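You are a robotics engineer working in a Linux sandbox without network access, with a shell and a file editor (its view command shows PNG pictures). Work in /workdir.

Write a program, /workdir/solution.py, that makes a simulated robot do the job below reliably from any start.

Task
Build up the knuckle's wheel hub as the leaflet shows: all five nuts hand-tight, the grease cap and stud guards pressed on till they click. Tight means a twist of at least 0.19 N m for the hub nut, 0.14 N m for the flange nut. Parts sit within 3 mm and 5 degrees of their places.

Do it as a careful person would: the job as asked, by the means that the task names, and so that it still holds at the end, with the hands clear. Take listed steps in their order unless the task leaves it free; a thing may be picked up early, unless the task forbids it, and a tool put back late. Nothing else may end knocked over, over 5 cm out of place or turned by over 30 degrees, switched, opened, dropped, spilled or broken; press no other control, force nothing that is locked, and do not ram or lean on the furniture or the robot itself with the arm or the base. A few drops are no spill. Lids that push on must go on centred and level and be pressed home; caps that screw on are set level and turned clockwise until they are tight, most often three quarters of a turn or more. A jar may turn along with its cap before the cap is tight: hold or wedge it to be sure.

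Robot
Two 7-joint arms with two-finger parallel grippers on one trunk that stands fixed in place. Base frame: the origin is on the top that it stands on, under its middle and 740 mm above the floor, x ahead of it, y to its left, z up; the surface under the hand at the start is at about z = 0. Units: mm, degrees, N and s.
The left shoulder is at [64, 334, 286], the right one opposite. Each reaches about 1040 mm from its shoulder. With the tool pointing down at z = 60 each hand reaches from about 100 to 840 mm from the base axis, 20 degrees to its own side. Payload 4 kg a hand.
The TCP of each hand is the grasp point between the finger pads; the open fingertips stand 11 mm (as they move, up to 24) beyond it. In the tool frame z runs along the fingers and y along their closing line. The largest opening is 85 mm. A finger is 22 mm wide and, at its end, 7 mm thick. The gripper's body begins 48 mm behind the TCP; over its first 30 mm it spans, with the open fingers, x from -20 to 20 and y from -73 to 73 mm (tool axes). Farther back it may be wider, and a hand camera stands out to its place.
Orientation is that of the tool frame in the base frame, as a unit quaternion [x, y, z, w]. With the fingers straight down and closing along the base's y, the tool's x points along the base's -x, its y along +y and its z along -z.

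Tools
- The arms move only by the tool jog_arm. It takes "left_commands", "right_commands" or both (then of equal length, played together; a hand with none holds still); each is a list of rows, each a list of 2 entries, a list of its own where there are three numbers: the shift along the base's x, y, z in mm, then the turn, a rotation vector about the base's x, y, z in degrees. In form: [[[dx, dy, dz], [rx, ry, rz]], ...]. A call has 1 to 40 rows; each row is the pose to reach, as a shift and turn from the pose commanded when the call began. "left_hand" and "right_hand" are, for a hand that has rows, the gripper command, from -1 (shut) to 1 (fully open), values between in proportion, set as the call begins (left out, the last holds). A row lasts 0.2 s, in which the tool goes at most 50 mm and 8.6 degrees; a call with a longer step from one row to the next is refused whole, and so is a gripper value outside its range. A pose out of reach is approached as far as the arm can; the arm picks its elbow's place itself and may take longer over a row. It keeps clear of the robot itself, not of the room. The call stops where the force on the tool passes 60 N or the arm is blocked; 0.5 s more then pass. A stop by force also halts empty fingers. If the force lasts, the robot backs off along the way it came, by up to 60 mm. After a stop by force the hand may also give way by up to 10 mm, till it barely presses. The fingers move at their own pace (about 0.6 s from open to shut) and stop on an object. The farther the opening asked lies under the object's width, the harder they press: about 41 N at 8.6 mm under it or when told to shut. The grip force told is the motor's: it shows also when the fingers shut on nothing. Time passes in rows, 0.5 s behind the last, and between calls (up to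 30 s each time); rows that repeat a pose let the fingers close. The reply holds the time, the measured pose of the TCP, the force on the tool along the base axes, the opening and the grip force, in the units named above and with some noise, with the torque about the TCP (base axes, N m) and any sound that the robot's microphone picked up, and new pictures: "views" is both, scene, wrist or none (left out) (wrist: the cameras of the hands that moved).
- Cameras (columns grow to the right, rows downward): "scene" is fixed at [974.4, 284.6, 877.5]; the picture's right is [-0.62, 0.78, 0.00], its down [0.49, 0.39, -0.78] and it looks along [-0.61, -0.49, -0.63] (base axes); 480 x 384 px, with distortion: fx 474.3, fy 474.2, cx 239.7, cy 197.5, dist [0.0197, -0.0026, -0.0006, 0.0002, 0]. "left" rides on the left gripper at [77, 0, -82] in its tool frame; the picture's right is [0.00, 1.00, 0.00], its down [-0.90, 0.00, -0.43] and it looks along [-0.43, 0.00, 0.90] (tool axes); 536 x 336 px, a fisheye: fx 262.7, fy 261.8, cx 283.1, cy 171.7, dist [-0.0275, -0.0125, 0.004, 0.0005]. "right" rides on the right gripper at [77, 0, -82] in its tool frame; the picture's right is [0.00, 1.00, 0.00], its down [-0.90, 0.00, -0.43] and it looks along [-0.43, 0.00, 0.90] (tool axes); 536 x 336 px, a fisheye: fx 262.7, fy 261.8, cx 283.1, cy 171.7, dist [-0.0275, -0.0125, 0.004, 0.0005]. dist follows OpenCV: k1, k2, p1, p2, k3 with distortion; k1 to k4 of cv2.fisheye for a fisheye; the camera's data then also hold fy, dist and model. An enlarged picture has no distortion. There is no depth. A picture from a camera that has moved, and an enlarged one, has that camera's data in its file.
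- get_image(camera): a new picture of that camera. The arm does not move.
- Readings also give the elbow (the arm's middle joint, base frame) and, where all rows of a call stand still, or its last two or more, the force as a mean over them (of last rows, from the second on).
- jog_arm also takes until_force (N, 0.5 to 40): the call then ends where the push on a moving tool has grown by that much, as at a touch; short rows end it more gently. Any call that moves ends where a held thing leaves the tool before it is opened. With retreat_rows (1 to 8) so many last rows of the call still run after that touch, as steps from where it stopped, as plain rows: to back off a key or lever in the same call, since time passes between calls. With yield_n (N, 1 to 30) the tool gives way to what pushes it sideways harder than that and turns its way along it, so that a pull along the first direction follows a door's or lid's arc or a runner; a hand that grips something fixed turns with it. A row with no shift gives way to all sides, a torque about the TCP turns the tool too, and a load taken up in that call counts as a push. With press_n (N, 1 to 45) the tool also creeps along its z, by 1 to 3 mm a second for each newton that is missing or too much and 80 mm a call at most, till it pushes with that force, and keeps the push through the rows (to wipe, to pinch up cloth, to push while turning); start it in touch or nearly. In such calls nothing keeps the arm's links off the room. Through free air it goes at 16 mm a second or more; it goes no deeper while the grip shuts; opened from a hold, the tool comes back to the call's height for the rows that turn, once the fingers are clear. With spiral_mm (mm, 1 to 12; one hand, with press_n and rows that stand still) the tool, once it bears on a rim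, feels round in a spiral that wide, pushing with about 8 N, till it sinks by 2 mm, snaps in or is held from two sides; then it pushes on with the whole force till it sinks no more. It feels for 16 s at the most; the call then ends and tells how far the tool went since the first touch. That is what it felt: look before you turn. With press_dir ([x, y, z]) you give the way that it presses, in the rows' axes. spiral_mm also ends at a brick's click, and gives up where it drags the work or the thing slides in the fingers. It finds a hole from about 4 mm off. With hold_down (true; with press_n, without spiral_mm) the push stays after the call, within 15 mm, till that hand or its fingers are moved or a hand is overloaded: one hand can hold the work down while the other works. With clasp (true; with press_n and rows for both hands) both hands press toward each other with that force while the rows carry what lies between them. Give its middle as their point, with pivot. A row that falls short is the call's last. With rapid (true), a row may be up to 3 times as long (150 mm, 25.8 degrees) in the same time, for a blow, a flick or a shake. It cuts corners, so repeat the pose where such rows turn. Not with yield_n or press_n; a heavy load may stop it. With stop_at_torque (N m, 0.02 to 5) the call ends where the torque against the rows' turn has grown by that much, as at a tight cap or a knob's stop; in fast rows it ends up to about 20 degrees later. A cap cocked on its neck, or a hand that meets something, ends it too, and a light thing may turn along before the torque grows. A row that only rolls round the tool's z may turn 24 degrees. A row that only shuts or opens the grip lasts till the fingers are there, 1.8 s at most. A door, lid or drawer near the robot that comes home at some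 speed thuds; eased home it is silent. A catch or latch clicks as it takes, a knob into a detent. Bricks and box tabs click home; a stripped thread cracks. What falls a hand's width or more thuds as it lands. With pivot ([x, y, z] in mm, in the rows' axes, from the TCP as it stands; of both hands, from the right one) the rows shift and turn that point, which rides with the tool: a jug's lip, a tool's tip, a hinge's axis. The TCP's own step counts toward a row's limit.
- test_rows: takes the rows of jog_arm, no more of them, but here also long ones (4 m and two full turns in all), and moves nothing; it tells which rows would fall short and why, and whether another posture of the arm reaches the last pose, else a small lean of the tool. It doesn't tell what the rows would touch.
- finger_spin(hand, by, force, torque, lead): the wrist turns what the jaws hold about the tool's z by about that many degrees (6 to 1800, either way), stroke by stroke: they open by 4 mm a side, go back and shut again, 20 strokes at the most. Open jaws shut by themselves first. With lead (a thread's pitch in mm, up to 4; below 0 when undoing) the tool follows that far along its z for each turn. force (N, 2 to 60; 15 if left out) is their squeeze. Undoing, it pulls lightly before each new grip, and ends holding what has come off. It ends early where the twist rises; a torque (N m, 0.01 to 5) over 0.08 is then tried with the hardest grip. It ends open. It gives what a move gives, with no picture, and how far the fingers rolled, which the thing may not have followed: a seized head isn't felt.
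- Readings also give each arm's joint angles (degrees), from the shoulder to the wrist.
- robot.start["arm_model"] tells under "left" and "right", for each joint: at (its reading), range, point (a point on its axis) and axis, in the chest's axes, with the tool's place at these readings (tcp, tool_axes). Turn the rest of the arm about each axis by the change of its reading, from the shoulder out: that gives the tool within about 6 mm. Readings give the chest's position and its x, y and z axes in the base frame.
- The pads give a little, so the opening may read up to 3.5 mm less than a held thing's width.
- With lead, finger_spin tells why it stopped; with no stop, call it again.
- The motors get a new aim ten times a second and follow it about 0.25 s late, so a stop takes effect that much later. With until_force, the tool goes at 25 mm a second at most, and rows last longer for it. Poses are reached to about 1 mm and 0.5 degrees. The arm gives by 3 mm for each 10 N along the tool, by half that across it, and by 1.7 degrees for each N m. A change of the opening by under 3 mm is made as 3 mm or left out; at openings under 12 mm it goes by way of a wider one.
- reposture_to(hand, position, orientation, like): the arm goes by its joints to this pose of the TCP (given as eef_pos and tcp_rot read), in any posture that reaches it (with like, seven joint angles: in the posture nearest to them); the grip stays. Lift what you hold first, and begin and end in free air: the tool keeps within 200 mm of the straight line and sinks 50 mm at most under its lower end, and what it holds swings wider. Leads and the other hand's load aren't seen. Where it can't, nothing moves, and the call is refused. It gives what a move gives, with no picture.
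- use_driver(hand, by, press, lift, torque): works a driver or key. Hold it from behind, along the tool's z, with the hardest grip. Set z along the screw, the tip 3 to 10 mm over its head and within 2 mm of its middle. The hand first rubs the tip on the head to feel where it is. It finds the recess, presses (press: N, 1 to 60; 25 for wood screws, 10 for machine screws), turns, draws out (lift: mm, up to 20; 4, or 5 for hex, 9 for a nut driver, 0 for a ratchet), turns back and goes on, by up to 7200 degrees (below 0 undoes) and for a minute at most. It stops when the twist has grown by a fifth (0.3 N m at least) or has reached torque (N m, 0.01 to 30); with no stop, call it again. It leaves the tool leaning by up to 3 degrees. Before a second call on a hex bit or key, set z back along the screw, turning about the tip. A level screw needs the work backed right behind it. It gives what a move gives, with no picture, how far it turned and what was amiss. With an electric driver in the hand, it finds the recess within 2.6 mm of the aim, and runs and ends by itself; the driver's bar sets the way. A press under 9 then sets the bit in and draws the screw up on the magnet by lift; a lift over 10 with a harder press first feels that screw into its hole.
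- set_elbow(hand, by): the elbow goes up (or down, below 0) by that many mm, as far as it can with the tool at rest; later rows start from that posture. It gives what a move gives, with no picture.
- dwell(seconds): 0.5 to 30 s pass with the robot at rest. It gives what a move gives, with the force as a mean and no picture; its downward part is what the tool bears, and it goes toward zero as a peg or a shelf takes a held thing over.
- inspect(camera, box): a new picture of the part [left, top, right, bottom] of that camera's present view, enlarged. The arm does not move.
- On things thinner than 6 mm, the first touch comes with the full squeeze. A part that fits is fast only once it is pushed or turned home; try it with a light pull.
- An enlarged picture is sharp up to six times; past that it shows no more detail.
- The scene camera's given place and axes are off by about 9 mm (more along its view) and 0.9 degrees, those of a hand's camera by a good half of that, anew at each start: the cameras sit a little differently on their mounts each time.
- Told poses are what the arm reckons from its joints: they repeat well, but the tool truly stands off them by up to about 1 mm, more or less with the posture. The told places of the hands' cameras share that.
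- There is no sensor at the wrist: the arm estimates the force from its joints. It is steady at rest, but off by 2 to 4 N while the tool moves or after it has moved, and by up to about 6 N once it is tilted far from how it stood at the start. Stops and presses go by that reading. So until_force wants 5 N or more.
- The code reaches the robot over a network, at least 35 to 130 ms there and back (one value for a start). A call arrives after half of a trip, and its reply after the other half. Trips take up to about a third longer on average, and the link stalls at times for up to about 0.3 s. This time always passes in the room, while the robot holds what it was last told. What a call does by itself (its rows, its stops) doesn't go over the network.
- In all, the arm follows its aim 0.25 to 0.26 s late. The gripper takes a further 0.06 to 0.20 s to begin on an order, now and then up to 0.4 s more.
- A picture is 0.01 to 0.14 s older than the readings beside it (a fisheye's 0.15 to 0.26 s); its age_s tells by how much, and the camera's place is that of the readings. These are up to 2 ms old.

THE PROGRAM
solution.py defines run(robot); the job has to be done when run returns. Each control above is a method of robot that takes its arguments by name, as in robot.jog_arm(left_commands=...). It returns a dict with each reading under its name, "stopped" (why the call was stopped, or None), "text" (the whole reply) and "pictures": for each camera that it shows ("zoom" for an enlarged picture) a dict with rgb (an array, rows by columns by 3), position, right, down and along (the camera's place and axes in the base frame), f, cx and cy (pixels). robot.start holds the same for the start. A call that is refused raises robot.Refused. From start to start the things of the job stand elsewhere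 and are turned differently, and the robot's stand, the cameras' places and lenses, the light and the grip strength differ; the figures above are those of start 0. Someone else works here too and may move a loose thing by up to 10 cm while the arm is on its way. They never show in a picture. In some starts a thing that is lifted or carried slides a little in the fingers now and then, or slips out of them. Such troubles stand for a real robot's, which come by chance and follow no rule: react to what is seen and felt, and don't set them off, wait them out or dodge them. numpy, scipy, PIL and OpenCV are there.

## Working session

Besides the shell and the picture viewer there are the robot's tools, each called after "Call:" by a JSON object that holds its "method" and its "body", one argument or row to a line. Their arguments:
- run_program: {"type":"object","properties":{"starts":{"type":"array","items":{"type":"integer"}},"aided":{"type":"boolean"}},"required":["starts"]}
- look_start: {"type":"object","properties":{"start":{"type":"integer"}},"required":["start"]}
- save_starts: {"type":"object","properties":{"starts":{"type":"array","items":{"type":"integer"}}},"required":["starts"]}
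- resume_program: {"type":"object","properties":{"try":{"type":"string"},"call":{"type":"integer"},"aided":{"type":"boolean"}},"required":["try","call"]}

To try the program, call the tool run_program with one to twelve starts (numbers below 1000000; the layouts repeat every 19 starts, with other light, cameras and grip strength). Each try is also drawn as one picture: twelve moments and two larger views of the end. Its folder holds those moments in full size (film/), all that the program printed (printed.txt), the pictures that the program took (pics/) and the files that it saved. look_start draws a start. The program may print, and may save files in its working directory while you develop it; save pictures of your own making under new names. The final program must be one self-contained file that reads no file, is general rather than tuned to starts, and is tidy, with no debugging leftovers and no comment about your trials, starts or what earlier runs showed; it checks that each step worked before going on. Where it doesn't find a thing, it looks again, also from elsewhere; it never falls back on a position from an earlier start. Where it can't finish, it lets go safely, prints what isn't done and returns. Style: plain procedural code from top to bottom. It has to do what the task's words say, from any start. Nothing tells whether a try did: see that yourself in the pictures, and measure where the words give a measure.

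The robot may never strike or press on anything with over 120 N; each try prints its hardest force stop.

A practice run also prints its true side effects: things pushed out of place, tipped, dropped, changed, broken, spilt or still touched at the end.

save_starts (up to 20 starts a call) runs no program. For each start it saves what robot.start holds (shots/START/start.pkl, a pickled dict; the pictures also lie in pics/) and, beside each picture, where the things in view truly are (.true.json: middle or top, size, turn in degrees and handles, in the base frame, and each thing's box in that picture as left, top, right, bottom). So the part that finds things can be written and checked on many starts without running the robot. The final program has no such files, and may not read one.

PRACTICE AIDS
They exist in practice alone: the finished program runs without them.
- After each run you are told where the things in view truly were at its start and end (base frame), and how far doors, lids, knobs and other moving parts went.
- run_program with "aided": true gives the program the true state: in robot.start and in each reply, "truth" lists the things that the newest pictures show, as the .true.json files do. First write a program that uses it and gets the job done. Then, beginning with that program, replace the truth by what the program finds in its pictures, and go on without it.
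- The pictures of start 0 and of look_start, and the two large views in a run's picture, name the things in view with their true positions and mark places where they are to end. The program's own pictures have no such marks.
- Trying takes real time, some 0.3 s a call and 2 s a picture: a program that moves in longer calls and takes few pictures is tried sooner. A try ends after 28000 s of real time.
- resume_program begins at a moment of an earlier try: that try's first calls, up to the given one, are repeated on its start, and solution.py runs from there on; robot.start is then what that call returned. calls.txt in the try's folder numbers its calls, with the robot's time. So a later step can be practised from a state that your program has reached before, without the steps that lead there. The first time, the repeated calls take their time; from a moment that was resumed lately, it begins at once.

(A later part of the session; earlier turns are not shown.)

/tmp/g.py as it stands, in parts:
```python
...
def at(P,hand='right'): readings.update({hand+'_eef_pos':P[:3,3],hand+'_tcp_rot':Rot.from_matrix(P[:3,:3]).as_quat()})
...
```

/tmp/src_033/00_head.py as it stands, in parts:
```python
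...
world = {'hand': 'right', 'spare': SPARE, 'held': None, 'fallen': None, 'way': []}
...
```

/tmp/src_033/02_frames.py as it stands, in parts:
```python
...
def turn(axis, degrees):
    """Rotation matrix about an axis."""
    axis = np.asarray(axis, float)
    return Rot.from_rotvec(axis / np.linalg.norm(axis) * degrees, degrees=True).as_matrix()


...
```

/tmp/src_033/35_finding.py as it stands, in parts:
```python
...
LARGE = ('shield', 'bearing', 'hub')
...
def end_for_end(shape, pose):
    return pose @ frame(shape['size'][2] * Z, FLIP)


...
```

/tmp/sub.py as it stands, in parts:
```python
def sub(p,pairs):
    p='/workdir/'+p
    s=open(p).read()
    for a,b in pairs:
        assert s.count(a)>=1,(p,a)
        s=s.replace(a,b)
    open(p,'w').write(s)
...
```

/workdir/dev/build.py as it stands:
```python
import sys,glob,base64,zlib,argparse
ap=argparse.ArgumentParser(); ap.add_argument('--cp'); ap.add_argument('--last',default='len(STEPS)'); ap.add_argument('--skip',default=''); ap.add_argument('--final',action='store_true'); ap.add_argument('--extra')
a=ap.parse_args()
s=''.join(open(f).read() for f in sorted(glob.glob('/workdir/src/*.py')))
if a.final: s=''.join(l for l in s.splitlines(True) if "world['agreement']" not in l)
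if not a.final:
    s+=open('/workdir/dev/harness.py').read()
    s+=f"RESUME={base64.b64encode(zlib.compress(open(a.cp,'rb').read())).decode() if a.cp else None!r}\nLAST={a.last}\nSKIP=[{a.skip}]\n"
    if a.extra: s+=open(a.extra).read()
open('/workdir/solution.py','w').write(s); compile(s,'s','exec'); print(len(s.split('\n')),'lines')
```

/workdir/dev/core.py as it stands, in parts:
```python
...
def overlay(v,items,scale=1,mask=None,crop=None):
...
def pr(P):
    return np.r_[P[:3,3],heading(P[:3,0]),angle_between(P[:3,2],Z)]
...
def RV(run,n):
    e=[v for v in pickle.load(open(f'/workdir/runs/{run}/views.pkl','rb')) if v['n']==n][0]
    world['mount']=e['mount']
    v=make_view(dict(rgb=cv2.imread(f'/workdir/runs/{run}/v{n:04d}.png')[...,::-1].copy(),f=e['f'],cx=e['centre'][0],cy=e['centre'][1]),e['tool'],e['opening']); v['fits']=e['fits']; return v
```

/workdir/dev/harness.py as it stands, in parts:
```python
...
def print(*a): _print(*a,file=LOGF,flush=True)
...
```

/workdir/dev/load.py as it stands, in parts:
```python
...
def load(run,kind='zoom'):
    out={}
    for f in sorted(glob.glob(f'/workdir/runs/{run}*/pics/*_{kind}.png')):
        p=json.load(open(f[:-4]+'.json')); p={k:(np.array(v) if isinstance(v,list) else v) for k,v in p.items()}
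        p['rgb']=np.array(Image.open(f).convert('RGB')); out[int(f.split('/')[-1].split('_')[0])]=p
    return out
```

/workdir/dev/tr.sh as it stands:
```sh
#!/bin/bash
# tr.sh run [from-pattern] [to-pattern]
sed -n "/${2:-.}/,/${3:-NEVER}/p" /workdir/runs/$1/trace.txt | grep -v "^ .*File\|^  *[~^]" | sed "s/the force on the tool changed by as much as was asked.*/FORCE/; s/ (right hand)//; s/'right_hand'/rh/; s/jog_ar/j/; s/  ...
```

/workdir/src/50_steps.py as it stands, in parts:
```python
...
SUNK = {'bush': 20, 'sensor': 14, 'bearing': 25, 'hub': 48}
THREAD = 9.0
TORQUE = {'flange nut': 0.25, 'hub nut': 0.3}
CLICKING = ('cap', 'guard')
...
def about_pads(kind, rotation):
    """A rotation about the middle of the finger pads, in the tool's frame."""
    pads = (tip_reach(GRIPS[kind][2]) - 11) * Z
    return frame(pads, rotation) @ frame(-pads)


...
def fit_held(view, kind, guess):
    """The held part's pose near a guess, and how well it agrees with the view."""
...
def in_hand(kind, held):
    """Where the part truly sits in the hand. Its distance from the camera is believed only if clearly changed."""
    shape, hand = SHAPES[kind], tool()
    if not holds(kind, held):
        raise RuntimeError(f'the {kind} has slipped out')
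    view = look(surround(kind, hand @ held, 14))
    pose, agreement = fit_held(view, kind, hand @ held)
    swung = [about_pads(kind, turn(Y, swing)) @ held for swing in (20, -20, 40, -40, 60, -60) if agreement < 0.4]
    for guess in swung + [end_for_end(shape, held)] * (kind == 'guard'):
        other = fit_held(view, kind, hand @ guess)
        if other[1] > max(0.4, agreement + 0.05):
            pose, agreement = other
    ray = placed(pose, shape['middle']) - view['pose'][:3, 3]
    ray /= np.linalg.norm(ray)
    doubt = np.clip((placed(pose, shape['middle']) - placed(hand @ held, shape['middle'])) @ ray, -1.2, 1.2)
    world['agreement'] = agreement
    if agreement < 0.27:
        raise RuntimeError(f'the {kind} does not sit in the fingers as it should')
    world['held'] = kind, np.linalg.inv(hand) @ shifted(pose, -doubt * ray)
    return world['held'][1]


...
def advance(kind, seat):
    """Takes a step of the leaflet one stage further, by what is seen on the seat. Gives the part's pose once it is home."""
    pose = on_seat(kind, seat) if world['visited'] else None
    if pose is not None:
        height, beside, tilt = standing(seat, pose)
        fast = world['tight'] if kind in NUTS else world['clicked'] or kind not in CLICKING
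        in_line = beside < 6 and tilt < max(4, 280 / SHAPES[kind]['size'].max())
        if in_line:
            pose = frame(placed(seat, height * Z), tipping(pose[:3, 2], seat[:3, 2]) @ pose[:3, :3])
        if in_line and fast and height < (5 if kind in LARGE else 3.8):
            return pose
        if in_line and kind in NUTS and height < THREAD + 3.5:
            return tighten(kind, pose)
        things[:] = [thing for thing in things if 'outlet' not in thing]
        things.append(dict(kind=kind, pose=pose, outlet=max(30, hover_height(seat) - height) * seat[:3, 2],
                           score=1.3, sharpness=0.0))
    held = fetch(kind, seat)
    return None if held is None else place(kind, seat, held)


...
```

```bash
cd /workdir; python3 - <<'E'
exec(open('/tmp/sub.py').read())
sub('src/50_steps.py',[("""THREAD = 9.0
""","""HOME = {'shield': 5, 'bearing': 5, 'hub': 5, 'guard': 5, 'washer': 10}  # how high a seated part can seem to stand
THREAD = 9.0
"""),("height < (5 if kind in LARGE else 3.8)","height < HOME.get(kind, 3.8)")])
E
dev/tr.sh 034_start1007 "step 3 " "step 4 " | head -36;  dev/tr.sh 033_start142 "step 2 " "step 3 " | head -24; dev/tr.sh 034_start1011 "step 1 " "step 2 " | grep -v "repost" | head -70
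```

```text
=== step 3 call 183 wall 958 shield
184 j 3 t435 [335.3 -211.8 430.9] F [-2.1 0.8 -2.3] op 24.3 0 q3 3 
 PICK shield [183.2 -690. 2.4] yaw -178.4 axis [0. 0.] tilt 0 slant 0 askew 0
185 repost 0 t438 [417.7 -472.3 431.1] F [-3.1 -0.7 -0.4] op 24.3 0 q3 4 
186 repost 0 t441 [247.1 -761.1 429.5] F [-3.7 -0.3 -1.4] op 24.3 0 q3 3 
187 j 15 {rh: -0.69} t445 [248.9 -762. 125.7] F [-3.2 1.5 -0.8] op 12.3 0 q3 1 
188 look
189 j 5 t449 [247.2 -761.4 50.4] F [-2.3 -0.4 -0.1] op 12.3 0 q3 2 
190 j 3 {'until_force': 14} t451 [247.2 -761.8 30.] F [-2.7 -0.1 -1.9] op 12.3 0 q3 2 
191 j 1 {rh: -1.0} t452 [247.2 -761.8 30.1] F [-3.2 0.4 -1.2] op 3.3 22 q3 2 
192 j 3 t453 [246.9 -760.6 60.3] F [-1.2 -0.3 -4.7] op 3.3 22 q3 2 
193 look
 INHAND shield shift [1. -0.8 3.6] turn [1.5 -0.3 -0.4] rel [-133.6 -388.5 29.3] yaw -178.1 axis [-1. 0.9] q 0.74
194 j 7 t456 [244.9 -641.7 144.6] F [-3.3 1.2 -2.5] op 3.6 22 q3 -11 
195 j 7 t458 [243.2 -502.3 240.3] F [-1.2 0.7 -1.6] op 3.6 22 q3 -21 
196 j 7 t460 [239.4 -362.4 339.1] F [-1.7 1.1 -3.2] op 3.6 22 q3 -26 
197 set_el 0 {'by': 200} t461 [239.5 -362.6 338.7] F [-1.8 1. -3.3] op 3.6 22 q3 -17 
198 j 6 t463 [240.8 -362.7 338.2] F [-2.1 -0.2 -3.2] op 3.6 22 q3 -9 
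199 j 7 t465 [239.7 -362.9 339.6] F [-0.9 -0.9 -1.6] op 3.6 22 q3 -1 
200 j 8 t467 [239.7 -362.6 328.7] F [-1.5 -2.3 -3.5] op 3.6 23 q3 7 
201 look
 INHAND shield shift [-0.1 -0.7 6.2] turn [0.1 -4.5 0.5] rel [-0.6 -0.3 293.8] yaw 89.2 axis [-2.7 3.5] q 0.36
202 j 2 t469 [243.6 -365.3 334.8] F [-1.9 0.3 -2.8] op 3.6 22 q3 12 
203 j 19 {'until_force': 10} t473 [241.7 -365.7 279.8] F [-3. 0.1 -1.1] op 3.3 22 q3 13 stopped in row 16: FORCE
204 look
 INHAND shield shift [-1.3 0.7 -1.4] turn [0.8 2.5 0.3] rel [0.2 -0.7 246.7] yaw 90.0 axis [2.3 -1.5] q 0.65
205 j 4 t475 [242.9 -365.6 333.5] F [-2.9 -0.2 -3.6] op 3.9 23 q3 12 
206 look
 INHAND failed q 0.2542431552580118
Going on after trouble with the shield: the shield does not sit in the fingers as it should
207 j 10 t480 [278.2 -376.3 390.1] F [-0.6 -0.8 -3.5] op 3.9 23 q3 4 
208 j 7 t482 [279. -375.7 389.5] F [-1.9 0.7 -1.7] op 3.9 23 q3 -2 
209 j 7 t484 [274.3 -428.9 336.6] F [-1.7 1.7 -2.5] op 3.9 23 q3 -1 
210 j 7 t486 [269.5 -553.5 212.4] F [-2.2 0.8 -3.1] op 3.9 23 q3 10 
211 j 9 t489 [260.6 -692.5 61.8] F [-1.9 -0.4 -1.5] op 3.9 22 q3 17 
212 j 8 {'until_force': 8} t491 [261.8 -693.9 33.1] F [-1.2 2. 4.5] op 3.3 22 q3 15 
=== step 2 call 228 wall 1067 shield
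229 j 3 t544 [321.1 -215.1 430.6] F [-1.4 1.1 0.5] op 24.4 0 q3 2 
 PICK shield [150.7 -623.9 1.2] yaw -69.6 axis [0. 0.] tilt 0 slant 10 askew 10
230 repost 0 t548 [357.9 -407.1 430.4] F [-0.8 -0.2 -0.6] op 24.4 0 q3 21 
231 repost 0 t551 [259.5 -593.4 430.2] F [-1.8 0.2 0.7] op 24.4 0 q3 12 
232 j 15 {rh: -0.69} t554 [227.6 -562.3 124.4] F [-2.7 -1.3 1.9] op 13.3 0 q3 12 
233 look
234 j 5 t558 [220.8 -555.2 51.6] F [-1.5 -0.7 1.2] op 13.3 0 q3 10 
235 j 3 {'until_force': 14} t560 [220.7 -554.5 30.9] F [-1.2 -0.9 1.5] op 13.3 0 q3 9 
236 j 1 {rh: -1.0} t561 [220.7 -554.4 32.2] F [-1.6 -0.3 3.7] op 3.1 33 q3 9 
237 j 3 t562 [220.4 -555.9 61.] F [0. -1.8 -2.5] op 3.1 33 q3 11 
238 look
 INHAND shield shift [0.9 -0.5 1.9] turn [0.7 0. -0.6] rel [-165.1 -323. 29.3] yaw -70.0 axis [-0.3 -0.6] q 0.79
239 j 10 t566 [225.2 -457.8 213.] F [-1.8 -1.8 -1.5] op 3.1 33 q3 2 
240 j 6 t568 [224.6 -356.8 322.6] F [-0.2 -0.8 -2.2] op 3.1 33 q3 -11 
241 j 7 t570 [225.8 -339.6 340.2] F [-1.4 -0.3 -1.7] op 3.1 33 q3 -8 
242 j 7 t572 [224.8 -340.2 330.4] F [-2. 0. -0.4] op 3.1 34 q3 -3 
243 look
 TRUTH splash shield [299.0, -317.0, 305.0] 90.0 1 [295.0, 315.0]
 INHAND shield shift [0.3 -0.5 0.9] turn [0.8 0. 0.] rel [-1.2 -0.2 298.3] yaw 89.9 axis [1.2 0.1] q 0.78
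244 j 2 t573 [225.8 -339.4 330.9] F [-1.9 0.2 -0.6] op 3.1 33 q3 -3 
245 j 2 t574 [225.3 -340.4 329.3] F [-2.7 0. -1.4] op 3.1 33 q3 -4 
246 j 19 {'until_force': 10} t578 [223.7 -340.3 275.9] F [-6.8 1. 4.4] op 3.6 33 q3 -4 stopped in row 17: FORCE
247 look
=== step 1 call 89 wall 369 bush
90 j 3 t189 [460.4 -236.7 430.7] F [-1.7 -0.6 -0.8] op 28.2 0 q3 -14 
 PICK bush [429.5 -246.2 -0.1] yaw 0.0 axis [0. 0.] tilt 0 slant 30 askew 30
92 j 16 {rh: -0.29} t205 [448.4 -261.9 126.1] F [0.6 -0.9 -1.2] op 30.7 0 q3 -4 
93 look
94 j 6 t211 [436.8 -248.9 63.] F [0. -0.3 -0.2] op 30.7 0 q3 -6 
95 j 3 {'until_force': 14} t213 [437. -248.8 42.2] F [-0.1 0.1 -0.1] op 30.7 0 q3 -6 
96 j 1 {rh: -1.0} t214 [437. -248.8 42.3] F [-0.1 0.1 -0.1] op 19.5 23 q3 -6 
97 j 3 t215 [436.7 -248.7 73.3] F [0. -0.6 -1.4] op 10.2 2 q3 -6 
98 dwell 0 {'seconds': 1} t216 [436.5 -248.7 72.8] F [-0.3 -0.5 -1.] op 0.0 18 q3 -6 
 INHAND failed q -1
Going on after trouble with the bush: the bush has slipped out
99 j 19 t217 [436.5 -248.7 72.9] F [-0.3 -0.5 -0.9] op 0.0 18 q3 -6 stopped in row 1: the held thing left the tool
Going on after trouble with the bush: stopped in row 1: the held thing left the tool; the commanded pose is now the measured one
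100 j 19 t221 [529. -296.5 430.2] F [-1.4 0.8 -1.6] op 0.0 18 q3 -2 
101 j 4 t223 [506.1 -296.5 429.4] F [-0.5 0.1 0.9] op 0.0 18 q3 -6 
102 j 3 t224 [480.3 -301.1 400.8] F [-0.1 -1.2 -0.1] op 0.0 19 q3 -6 
103 look
 NEW bush [394.8 -217. 29.9] tilt 180 s 1.78
104 j 2 t230 [507.1 -297.3 430.7] F [-0.8 0.7 -0.7] op 0.0 19 q3 -6 
106 j 5 t235 [318.6 -44.2 335.7] F [-2.5 0.4 0.5] op 0.0 19 q3 -2 
107 look
108 j 4 t241 [318.5 36.6 430.3] F [-1.3 0.1 -0.6] op 0.0 19 q3 -4 
109 j 6 t243 [341.5 -22.3 429.7] F [-1.5 0.8 -0.2] op 0.0 18 q3 4 
110 j 6 t245 [353. -81.2 430.8] F [-0.8 0. 0.6] op 0.0 18 q3 10 
111 j 4 t246 [298.6 -89.3 359.8] F [0.2 -0.8 -0.2] op 0.0 19 q3 13 
112 look
113 j 3 t250 [353.6 -81. 430.8] F [-1.3 0.4 -0.2] op 0.0 18 q3 13 
 PICK bush [395.8 -218.9 29.8] yaw 180.0 axis [-0. -0.] tilt 180 slant 45 askew 135
115 j 19 {rh: -0.29} t270 [455.6 -220.9 95.] F [0.4 0. -2.8] op 30.1 0 q3 -2 
116 look
117 j 6 t278 [408.2 -217.6 45.6] F [0.3 -0.3 -0.9] op 30.1 0 q3 -2 
118 j 3 {'until_force': 14} t279 [408.5 -218.1 25.8] F [1. -0.9 -1.7] op 30.1 0 q3 -2 
119 j 1 {rh: -1.0} t281 [408.6 -218.2 25.9] F [1.2 -1.1 -1.8] op 19.8 23 q3 -2 
120 j 3 t282 [409.1 -217.6 56.2] F [-0.7 -1.2 -3.5] op 19.8 22 q3 -2 
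121 look
 INHAND bush shift [0.4 0.1 -1.9] turn [0. -0. -0.3] rel [81.9 82.3 61.4] yaw -179.1 axis [0.4 0.4] q 0.73
122 j 23 t287 [405.2 -480.2 81.6] F [-0.1 0.5 -3.] op 0.0 19 q3 5 stopped in row 16: the held thing left the tool
Going on after trouble with the bush: stopped in row 16: the held thing left the tool; the commanded pose is now the measured one
123 j 9 t290 [385.9 -605.5 84.6] F [0.2 0. -1.5] op 0.0 19 q3 -4 
124 j 5 t292 [380.9 -635. 84.1] F [0.3 0.8 -0.2] op 0.0 18 q3 -17 
125 j 13 t295 [355.1 -676.2 96.2] F [0.7 1.7 0.2] op 0.0 19 q3 -34 
126 set_el 0 {'by': 200} t297 [355.2 -676.4 96.] F [0.1 1. 1.] op 0.0 18 q3 -6 
127 j 19 t301 [188.1 -775.2 429.8] F [0.6 -0.9 -0.4] op 0.0 18 q3 11 
129 j 2 t308 [330.1 -559.7 399.5] F [0. -0.6 -0.8] op 0.0 19 q3 3 
130 look
 NEW bush [388.5 -503.1 5.] tilt 77 s 1.84
131 j 1 t314 [330.2 -560.3 430.1] F [-0.2 0.4 -0.4] op 0.0 19 q3 3 
132 j 6 t316 [354.7 -539.5 430.3] F [-1.2 -0.5 -0.6] op 0.0 18 q3 5 
133 j 6 t318 [377.7 -515.3 430.2] F [-2. -1.5 -0.4] op 0.0 19 q3 6 
134 j 9 t321 [377.7 -515.6 121.6] F [-1.5 -0.7 1.1] op 0.0 19 q3 3 
135 look
136 j 8 t324 [377.8 -515.5 430.1] F [-1.3 -0.4 -0.7] op 0.0 18 q3 6 
137 j 4 t326 [385. -517.2 429.8] F [-1.1 1. 0.7] op 0.0 18 q3 4 
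138 j 5 t327 [393.5 -518.4 430.3] F [-0.7 0.5 1.] op 0.0 19 q3 1 
139 j 9 t330 [395. -519. 120.8] F [-1.5 -1. -0.1] op 0.0 19 q3 -3 
140 look
141 j 8 t332 [393.4 -518.4 430.1] F [-1.1 0.1 0.] op 0.0 18 q3 0 
 PICK bearing [408.5 -537.7 0.4] yaw 169.8 axis [-0.1 0.1] tilt 0 slant 0 askew 0
142 j 5 t340 [407.6 -537.3 430.3] F [-2.6 0.5 0.] op 0.0 18 q3 -4 
143 j 14 {rh: 0.46} t343 [408.4 -537.6 147.9] F [-0.5 -0.4 0.7] op 61.4 0 q3 -5 
144 look
145 j 5 t346 [408. -538. 72.6] F [-0.7 -0.5 0.] op 61.4 0 q3 -4 
146 j 3 {'until_force': 14} t348 [407.6 -537.8 53.7] F [-0.6 -0.5 0.8] op 61.4 0 q3 -4 
147 j 1 {rh: -1.0} t350 [407.8 -538. 53.8] F [-0.1 -1.6 0.7] op 51.8 23 q3 -4 
148 j 3 t351 [407.9 -538. 83.] F [-0.3 -0.4 -6.4] op 51.8 23 q3 -4 
149 look
 INHAND bearing shift [0.2 0.2 0.] turn [-0.2 0.4 -0.6] rel [93.4 -238.3 30.] yaw 170.7 axis [-0.2 0.5] q 0.58
150 j 8 t354 [384.8 -660.1 83.4] F [0.3 0. -5.9] op 51.8 23 q3 -3 
151 j 8 {'until_force': 8} t356 [385.2 -660. 53.9] F [-1. 0.7 -3.9] op 51.8 23 q3 -3 stopped in row 8: FORCE
```

```bash
cd /workdir; export OMP_NUM_THREADS=1 OPENBLAS_NUM_THREADS=1; dev/tr.sh 033_start142 "^247 " "^256 " | head; cat > /tmp/a.py <<'E'
exec(open('/tmp/g.py').read())
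ims=[]
for run,ns in (('034_start1007',(193,201,204,206)),('033_start142',(243,247,249,250))):
    E={v['n']:v for v in pickle.load(open(f'/workdir/runs/{run}/views.pkl','rb'))}
    held=None
    for n in ns:
        if n not in E: continue
        view=RV(run,n); f=[x for x in E[n]['fits'] if x[0]=='shield']
        if f: guess,res=f[0][1],f[0][2]; held=np.linalg.inv(view['tool'])@res
        else: guess=view['tool']@held; res=fit_held(view,'shield',guess)[0]
        ims.append(cv2.resize(overlay(view,[('shield',res)]),(460,400)))
        print(run,n,view['rgb'].shape,np.linalg.inv(view['tool'])@res@[0,0,0,1],(np.linalg.inv(view['tool'])@res)[:3,2])
while len(ims)%4: ims.append(0*ims[0])
cv2.imwrite('/tmp/s.png',np.vstack([np.hstack(ims[k:k+4]) for k in range(0,len(ims),4)])[...,::-1])
E
python3 /tmp/a.py
```

```text
247 look
 TRUTH splash shield [299.0, -316.0, 260.0] 91.0 7 [239.0, 280.0]
 INHAND failed q 0.24210906101382104
Going on after trouble with the shield: the shield does not sit in the fingers as it should
248 j 13 t584 [258. -311.3 367.4] F [-1.4 -1. -1.4] op 3.1 33 q3 -7 
249 j 7 t586 [255.7 -310.7 369.6] F [-0.2 -0.9 -0.5] op 3.1 33 q3 -11 
250 j 26 t592 [186.6 -612.4 60.3] F [-1.3 -1.2 0.5] op 3.6 33 q3 12 
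251 j 8 {'until_force': 8} t594 [186.5 -611.8 34.8] F [-1.4 -0.7 1.] op 3.1 33 q3 11 stopped in row 8: FORCE
252 j 1 {rh: -0.74} t595 [186.5 -611.8 34.7] F [-1.6 -0.4 1.6] op 10.9 0 q3 11 
253 j 21 t600 [239.8 -615. 430.1] F [-1.5 -0.5 -0.5] op 10.9 0 q3 12 
034_start1007 193 (536, 536, 3) [ 0.49 97.21 31.28  1.  ] [ 0.01  0.03 -1.  ]
034_start1007 201 (536, 536, 3) [ 0.36 96.52 37.5   1.  ] [ 0.09  0.03 -1.  ]
034_start1007 204 (536, 536, 3) [-0.91 97.26 36.13  1.  ] [ 0.04  0.04 -1.  ]
034_start1007 206 (536, 536, 3) [-0.7  97.2  41.88  1.  ] [ 0.2   0.04 -0.98]
033_start142 243 (536, 536, 3) [ 3.74 96.93 32.76  1.  ] [-0.17  0.03 -0.99]
033_start142 247 (536, 536, 3) [ 3.67 96.93 32.94  1.  ] [-0.17  0.03 -0.98]
```

View /tmp/s.png

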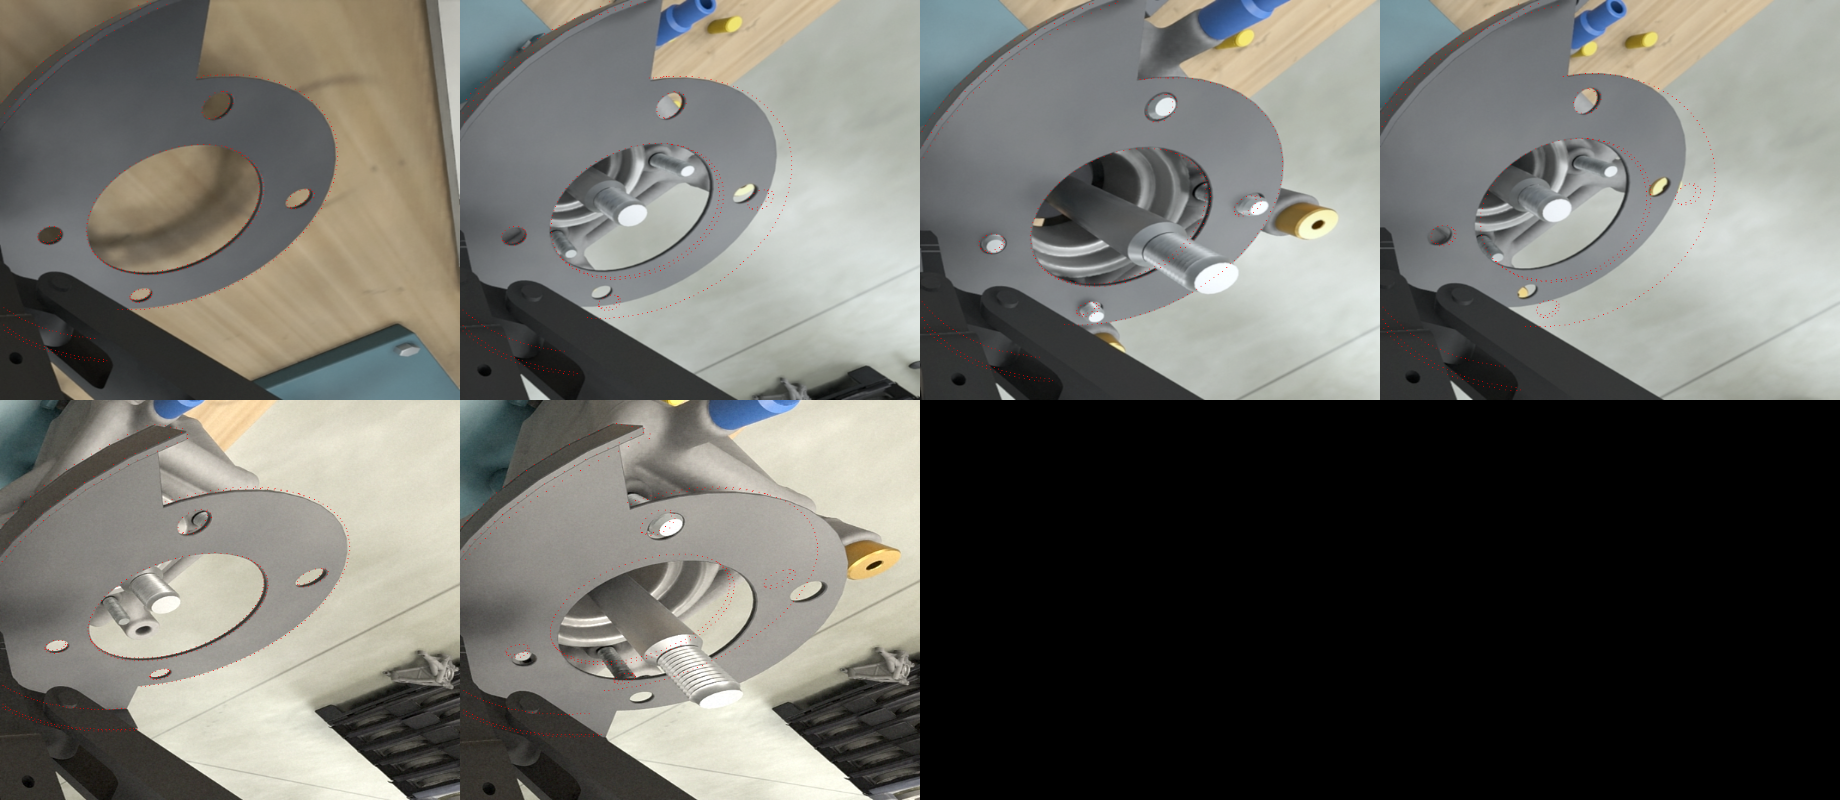

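```bash
cd /workdir; export OMP_NUM_THREADS=1 OPENBLAS_NUM_THREADS=1; python3 - <<'E'
exec(open('/tmp/sub.py').read())
sub('src/50_steps.py',[("""    for guess in swung + [end_for_end(shape, held)] * (kind == 'guard'):
""","""    drooped = [about_pads(kind, turn(X, droop)) @ held for droop in range(-10, 11, 2) if kind == 'shield' and agreement < 0.65]
    for guess in swung + drooped + [end_for_end(shape, held)] * (kind == 'guard'):
""")])
E
cat > /tmp/a.py <<'E'
exec(open('/tmp/g.py').read())
ims=[]
holds=lambda *a: True
for run,ns in (('034_start1007',(193,201,204,206)),('033_start142',(243,247))):
    E={v['n']:v for v in pickle.load(open(f'/workdir/runs/{run}/views.pkl','rb'))}
    held=None
    for n in ns:
        view=RV(run,n); f=[x for x in E[n]['fits'] if x[0]=='shield']
        if held is None: held=np.linalg.inv(view['tool'])@f[0][1]
        at(view['tool']); look=lambda *a,**k: view
        t0=time.time(); held=in_hand('shield',held)
        ims.append(cv2.resize(overlay(view,[('shield',view['tool']@held)]),(460,400)))
        print(run,n,held[:3,3],np.degrees(held[:2,2]),round(world['agreement'],2),pr(view['tool']@held),round(time.time()-t0))
while len(ims)%3: ims.append(0*ims[0])
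cv2.imwrite('/tmp/s.png',np.vstack([np.hstack(ims[k:k+3]) for k in range(0,len(ims),3)])[...,::-1])
E
python3 /tmp/a.py; grep -h "INHAND shield" runs/03[34]*/trace.txt runs/028*/trace.txt | awk '{print $NF}' | sort -n | head -30 | tr '\n' ' '; for k in bush sensor bearing "flange nut" seal "hub shift" washer "hub nut" cap guard; do echo; echo -n "$k: "; grep -h "INHAND $k" runs/034*/trace.txt runs/028*/trace.txt | awk '{print $NF}' | sort -n | head -12 | tr '\n' ' '; done
```

```text
034_start1007 193 [ 0.49 97.21 31.28] [0.49 1.45] 0.74 [ 181.84 -688.27   29.23 -178.02    1.34] 0
034_start1007 201 [ 0.56 95.28 40.04] [0.4  5.68] 0.77 [ 313.31 -300.51  291.17   89.89    4.19] 5
034_start1007 204 [-0.87 97.6  36.39] [2.63 2.48] 0.67 [ 315.35 -300.07  246.37   91.07    2.56] 2
034_start1007 206 [-0.58 93.95 46.71] [2.54 9.37] 0.78 [ 313.31 -301.26  289.79   90.97    8.03] 4
033_start142 243 [ 3.74 96.93 32.76] [-9.73  1.61] 0.78 [ 313.51 -300.41  298.32   89.99    1.2 ] 0
033_start142 247 [ 1.29 99.12 26.43] [-5.53 -3.23] 0.74 [ 315.66 -300.8   253.36   90.84    7.1 ] 5
0.30 0.32 0.33 0.36 0.37 0.39 0.40 0.40 0.41 0.41 0.41 0.42 0.42 0.43 0.43 0.43 0.43 0.44 0.45 0.45 0.46 0.46 0.48 0.49 0.50 0.50 0.51 0.53 0.53 0.55 
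bush: 0.54 0.54 0.54 0.54 0.55 0.56 0.56 0.57 0.57 0.58 0.59 0.60 
sensor: 0.57 0.57 0.59 0.59 0.60 0.60 0.61 0.61 0.61 0.62 0.62 0.62 
bearing: 0.48 0.48 0.50 0.50 0.50 0.51 0.51 0.53 0.53 0.53 0.53 0.53 
flange nut: 0.33 0.42 0.43 0.43 0.44 0.45 0.47 0.48 0.49 0.49 0.49 0.49 
seal: 0.41 0.42 0.44 0.47 0.47 0.48 0.48 0.49 0.50 0.51 0.51 0.51 
hub shift: 0.41 0.52 0.53 0.53 0.53 0.53 0.53 0.54 0.54 0.54 0.55 0.55 
washer: 0.38 0.42 0.46 0.48 0.48 0.48 0.48 0.49 0.49 0.49 0.50 0.51 
hub nut: 0.53 0.55 0.57 0.57 0.58 0.59 0.59 0.59 0.61 0.61 0.61 0.62 
cap: 0.57 0.57 0.57 0.57 0.57 0.59 0.59 0.59 0.60 0.60 0.60 0.60 
guard: 0.53 0.59 0.72 0.72 0.72 0.73 0.74 0.74 0.75 0.75 0.75 0.75 
```

```bash
cd /workdir; cat src/30_knuckle.py src/05_shapes.py; awk 'length>130' src/*.py | wc -l; awk 'length>120' src/*.py | wc -l
```

```text
# ---------------------------------------------------------------- finding the knuckle, and the camera's true mount

# The hand's turn and lean, the camera's distance, and the ray of the tool along which the spindle shows.
KNUCKLE_VIEWS = [(-100, 0, 190, (-0.3, 0, 0.954)), (-30, 0, 260, (0, 0.45, 0.893)), (0, 0, 190, (-0.33, 0, 0.944)),
                 (0, 0, 260, (0, -0.45, 0.893)), (60, 20, 200, (-0.3, 0, 0.954)), (140, 0, 190, (-0.3, 0, 0.954))]


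def spot_knuckle(view):
    """The pose of the knuckle by its spindle and studs, or None."""
    camera = view['pose']
    below = camera[:3, 3] + camera[:3, :3] @ [*((268 - view['centre']) / view['f']), 1] * (camera[2, 3] - 260)
    guesses = []
    for yaw in range(-12, 13, 3):
        poses, scores = sweep(view, SPINDLE, upright(0, 0, 0, yaw), grid(below, 130, 1.2), view['fingers'])
        guesses += [(scores[k], poses[k]) for k in (0, 5)]
    fits = [fit(view, SPINDLE, pose, [4, 4, 6, 1, 1, 2], view['fingers'])
            for _, pose in sorted(guesses, key=lambda guess: -guess[0])[:5]]
    pose, agreement = max(fits, key=lambda result: result[1])
    return pose if agreement > 0.4 else None


def solve_mount(sightings, knuckle):
    """The camera's mount and the knuckle's pose that explain all sightings (tool pose, knuckle in the camera)."""
    def guess(x):
        return (world['mount'] @ frame(x[:3], Rot.from_rotvec(x[3:6], degrees=True).as_matrix()),
                upright(knuckle[0, 3] + x[6], knuckle[1, 3] + x[7], x[8], heading(knuckle[:3, 0]) + x[9]))

    def misses(x):
        mount, pose = guess(x)
        errors = [np.linalg.inv(pose) @ hand @ mount @ seen for hand, seen in sightings]
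        return np.concatenate([np.r_[(placed(e, 260 * Z) - 260 * Z) / [0.4, 0.4, 0.6],
                                     Rot.from_matrix(e[:3, :3]).as_rotvec(degrees=True) / [0.2, 0.2, 0.1]]
                               for e in errors] + [x / [6, 6, 6, 1, 1, 1, 20, 20, 0.3, 3]])

    return guess(least_squares(misses, np.zeros(10), loss='soft_l1').x)


def find_knuckle():
    """Finds the knuckle, and from several views of its spindle the camera's true mount."""
    for x, y in ((310, -255), (310, -410), (310, -100), (430, -300), (310, -560)):
        visit(frame([x, y, 470], facing_down(0)))
        first = look(box=[153, 0, 413, 215])
        knuckle = spot_knuckle(first)
        if knuckle is not None:
            break
    else:
        raise RuntimeError('the knuckle is not to be seen')
    sightings = [(first['tool'], np.linalg.inv(first['pose']) @ knuckle)]
    for yaw, lean, distance, ray in KNUCKLE_VIEWS:
        pose = camera_pose(placed(knuckle, 260 * Z), distance, facing_down(yaw, lean), ray)
        arrive(arc(tool(), pose) + [pose] * 2, within=5)
        view = look(placed(knuckle, SPINDLE['hull'] * [1.25, 1.25, 1]))
        seen = sweep(view, SPINDLE, knuckle, grid([0, 0], 16, 0.6), view['fingers'])[0][0]
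        for reach in (3, 1):
            seen, agreement = fit(view, SPINDLE, seen, [4, 4, 6, 1, 1, 1], view['fingers'], reach)
        if agreement > 0.3:
            sightings.append((view['tool'], np.linalg.inv(view['pose']) @ seen))
            world['mount'], knuckle = solve_mount(sightings, knuckle)
    if len(sightings) < 4:
        raise RuntimeError('the spindle does not show clearly enough')
    world['knuckle'] = knuckle
    return first
# ---------------------------------------------------------------- shapes

def lathe(profile, at=(0, 0)):
    """A round piece from (radius, height) pairs, bottom to top."""
    radii, heights = np.array(profile, float).T
    return dict(at=np.array(at, float), radii=radii, heights=heights)


def rod(radius, low, high, at=(0, 0)):
    return lathe([(radius, low), (radius, high)], at)


def prism(corners, low, high):
    """An upright piece over the convex hull of the corners."""
    corners = cv2.convexHull(np.array(corners, np.float32))[:, 0].astype(float)
    sides = np.roll(corners, -1, 0) - corners
    normals = sides[:, ::-1] * [1, -1] / np.linalg.norm(sides, axis=1)[:, None]
    return dict(corners=corners, normals=normals, limits=(normals * corners).sum(1), heights=np.array([low, high], float))


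def block(x0, x1, y0, y1, low, high):
    return prism([(x0, y0), (x1, y0), (x1, y1), (x0, y1)], low, high)


def circle(radius, count, at=(0, 0), first=0.0, span=None):
    angles = np.radians(first + (np.arange(count) * 360 / count if span is None else np.linspace(0, span, count)))
    return np.array(at) + radius * np.stack([np.cos(angles), np.sin(angles)], 1)


def four(x, y):
    return [(x, y), (-x, y), (-x, -y), (x, -y)]


def within(piece, points):
    z = points[..., 2]
    hit = (z >= piece['heights'][0]) & (z <= piece['heights'][-1])
    flat = points[hit][:, :2]
    if 'radii' in piece:
        hit[hit] = np.hypot(*(flat - piece['at']).T) <= np.interp(z[hit], piece['heights'], piece['radii'])
    else:
        hit[hit] = (flat @ piece['normals'].T <= piece['limits']).all(1)
    return hit


def solid_at(shape, points):
    hit = np.any([within(piece, points) for piece in shape['pieces']], 0)
    for hole in shape['holes']:
        hit[hit] = ~within(hole, points[hit])
    return hit


def lumps_of(piece):
    """A piece as convex lumps, each given by its corners."""
    if 'radii' not in piece:
        return [np.array([(*c, z) for z in piece['heights'] for c in piece['corners']])]
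    rims = [[(*c, z) for c in circle(r, 24, piece['at'])] for r, z in zip(piece['radii'], piece['heights'])]
    return [np.array(a + b) for a, b in zip(rims, rims[1:]) if a[0][2] < b[0][2]]


def lines_of(piece, spacing):
    """Points on the rims and corners of a piece, each with its tangent."""
    rows = []
    if 'radii' in piece:
        for radius, z in zip(piece['radii'], piece['heights']):
            rows += [(*(piece['at'] + radius * c), z, -c[1], c[0], 0)
                     for c in circle(1, max(16, int(2 * np.pi * radius / spacing)), first=z)]
        return np.array(rows)
    low, high = piece['heights']
    for k, (a, b) in enumerate(zip(piece['corners'], np.roll(piece['corners'], -1, 0))):
        length = np.linalg.norm(b - a)
        count = max(1, round(length / spacing))
        rows += [(*(a + (b - a) * (i + 0.5) / count), z, *((b - a) / length), 0) for i in range(count) for z in (low, high)]
        if piece['normals'][k] @ piece['normals'][k - 1] < 0.8:
            rows += [(*a, z, 0, 0, 1) for z in np.arange(low + spacing / 2, high, spacing)]
    return np.array(rows)


def make_shape(pieces, holes=(), spacing=1.0, **facts):
    """A solid with its creases, and a cloud of points that fills it."""
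    shape = dict(pieces=pieces, holes=holes, spacing=spacing, **facts)
    lines = np.vstack([lines_of(piece, spacing) for piece in [*pieces, *holes]])
    points, tangents = lines[:, :3], lines[:, 3:]
    across = np.cross(tangents, np.where(np.abs(tangents[:, 2:]) > 0.9, X, Z))
    ring = circle(1, 24, first=7.5)
    around = ring[:, :1, None] * across + ring[:, 1:, None] * np.cross(tangents, across)
    full = solid_at(shape, points + 0.15 * around)
    share = full.mean(0)
    crease = (share > 0.1) & (share < 0.9) & ((np.abs(share - 0.5) > 0.06) | (points[:, 2] == shape.get('seam')))
    outward = (around * ~full[..., None]).sum(0)[crease]
    shape['creases'] = points[crease], tangents[crease], outward / np.linalg.norm(outward, axis=1)[:, None]
    shape['lumps'] = [lump for piece in pieces for lump in lumps_of(piece)]
    shape['hull'] = np.vstack(shape['lumps'])
    low, high = shape['hull'].min(0), shape['hull'].max(0)
    cell = np.minimum(np.minimum(4.0, 2 * spacing), (high - low) / 10)
    lattice = np.stack(np.meshgrid(*[np.arange(a + c / 2, b, c) for a, b, c in zip(low, high, cell)]), -1)
    inside = solid_at(shape, lattice)
    shape['filling'] = lattice[inside]
    skin = np.vstack([shape['creases'][0], lattice[inside & ~binary_erosion(inside)]])
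    shape['skin'] = skin[np.unique(np.round(skin / (1.5 * spacing + 0.5)), axis=0, return_index=True)[1]]
    shape['painted'] = shape['filling'][shape['filling'][:, 2] > shape.get('bare', 0)]
    shape['middle'], shape['size'] = (low + high) / 2, high - low
    return shape


def edges_from(shape, eye):
    """The creases and outlines that an eye (in the shape's frame) sees, as points and tangents."""
    points, tangents, outward = ([part] for part in shape['creases'])
    for piece in shape['pieces']:
        if 'radii' not in piece:
            continue
        toward = eye[:2] - piece['at']
        for k in np.flatnonzero(np.diff(piece['radii']) == 0):
            radius = piece['radii'][k]
            z = np.arange(piece['heights'][k] + shape['spacing'] / 2, piece['heights'][k + 1], shape['spacing'])
            if radius >= np.linalg.norm(toward):
                continue
            spread = np.degrees(np.arccos(radius / np.linalg.norm(toward)))
            for side in circle(1, 2, first=heading(toward) - spread, span=2 * spread):
                points.append(np.c_[np.tile(piece['at'] + radius * side, (len(z), 1)), z])
                tangents.append(np.tile(Z, (len(z), 1)))
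                outward.append(np.tile([*side, 0], (len(z), 1)))
    points, tangents, outward = np.vstack(points), np.vstack(tangents), np.vstack(outward)
    rays = (eye - points) / np.linalg.norm(eye - points, axis=1)[:, None]
    steps = np.r_[np.geomspace(0.3, 10, 16), np.arange(13, 0.8 * np.linalg.norm(shape['size']), 3)]
    seen = ~solid_at(shape, points + 0.12 * outward + steps[:, None, None] * rays).any(0)
    seen &= (np.abs((rays * tangents).sum(1)) < 0.97) & (points[:, 2] >= shape.get('sunk', -1))
    return points[seen], tangents[seen]
4
31
```

```bash
cd /workdir; cp -r src /tmp/src_037; python3 dev/build.py
```

```text
1927 lines
```

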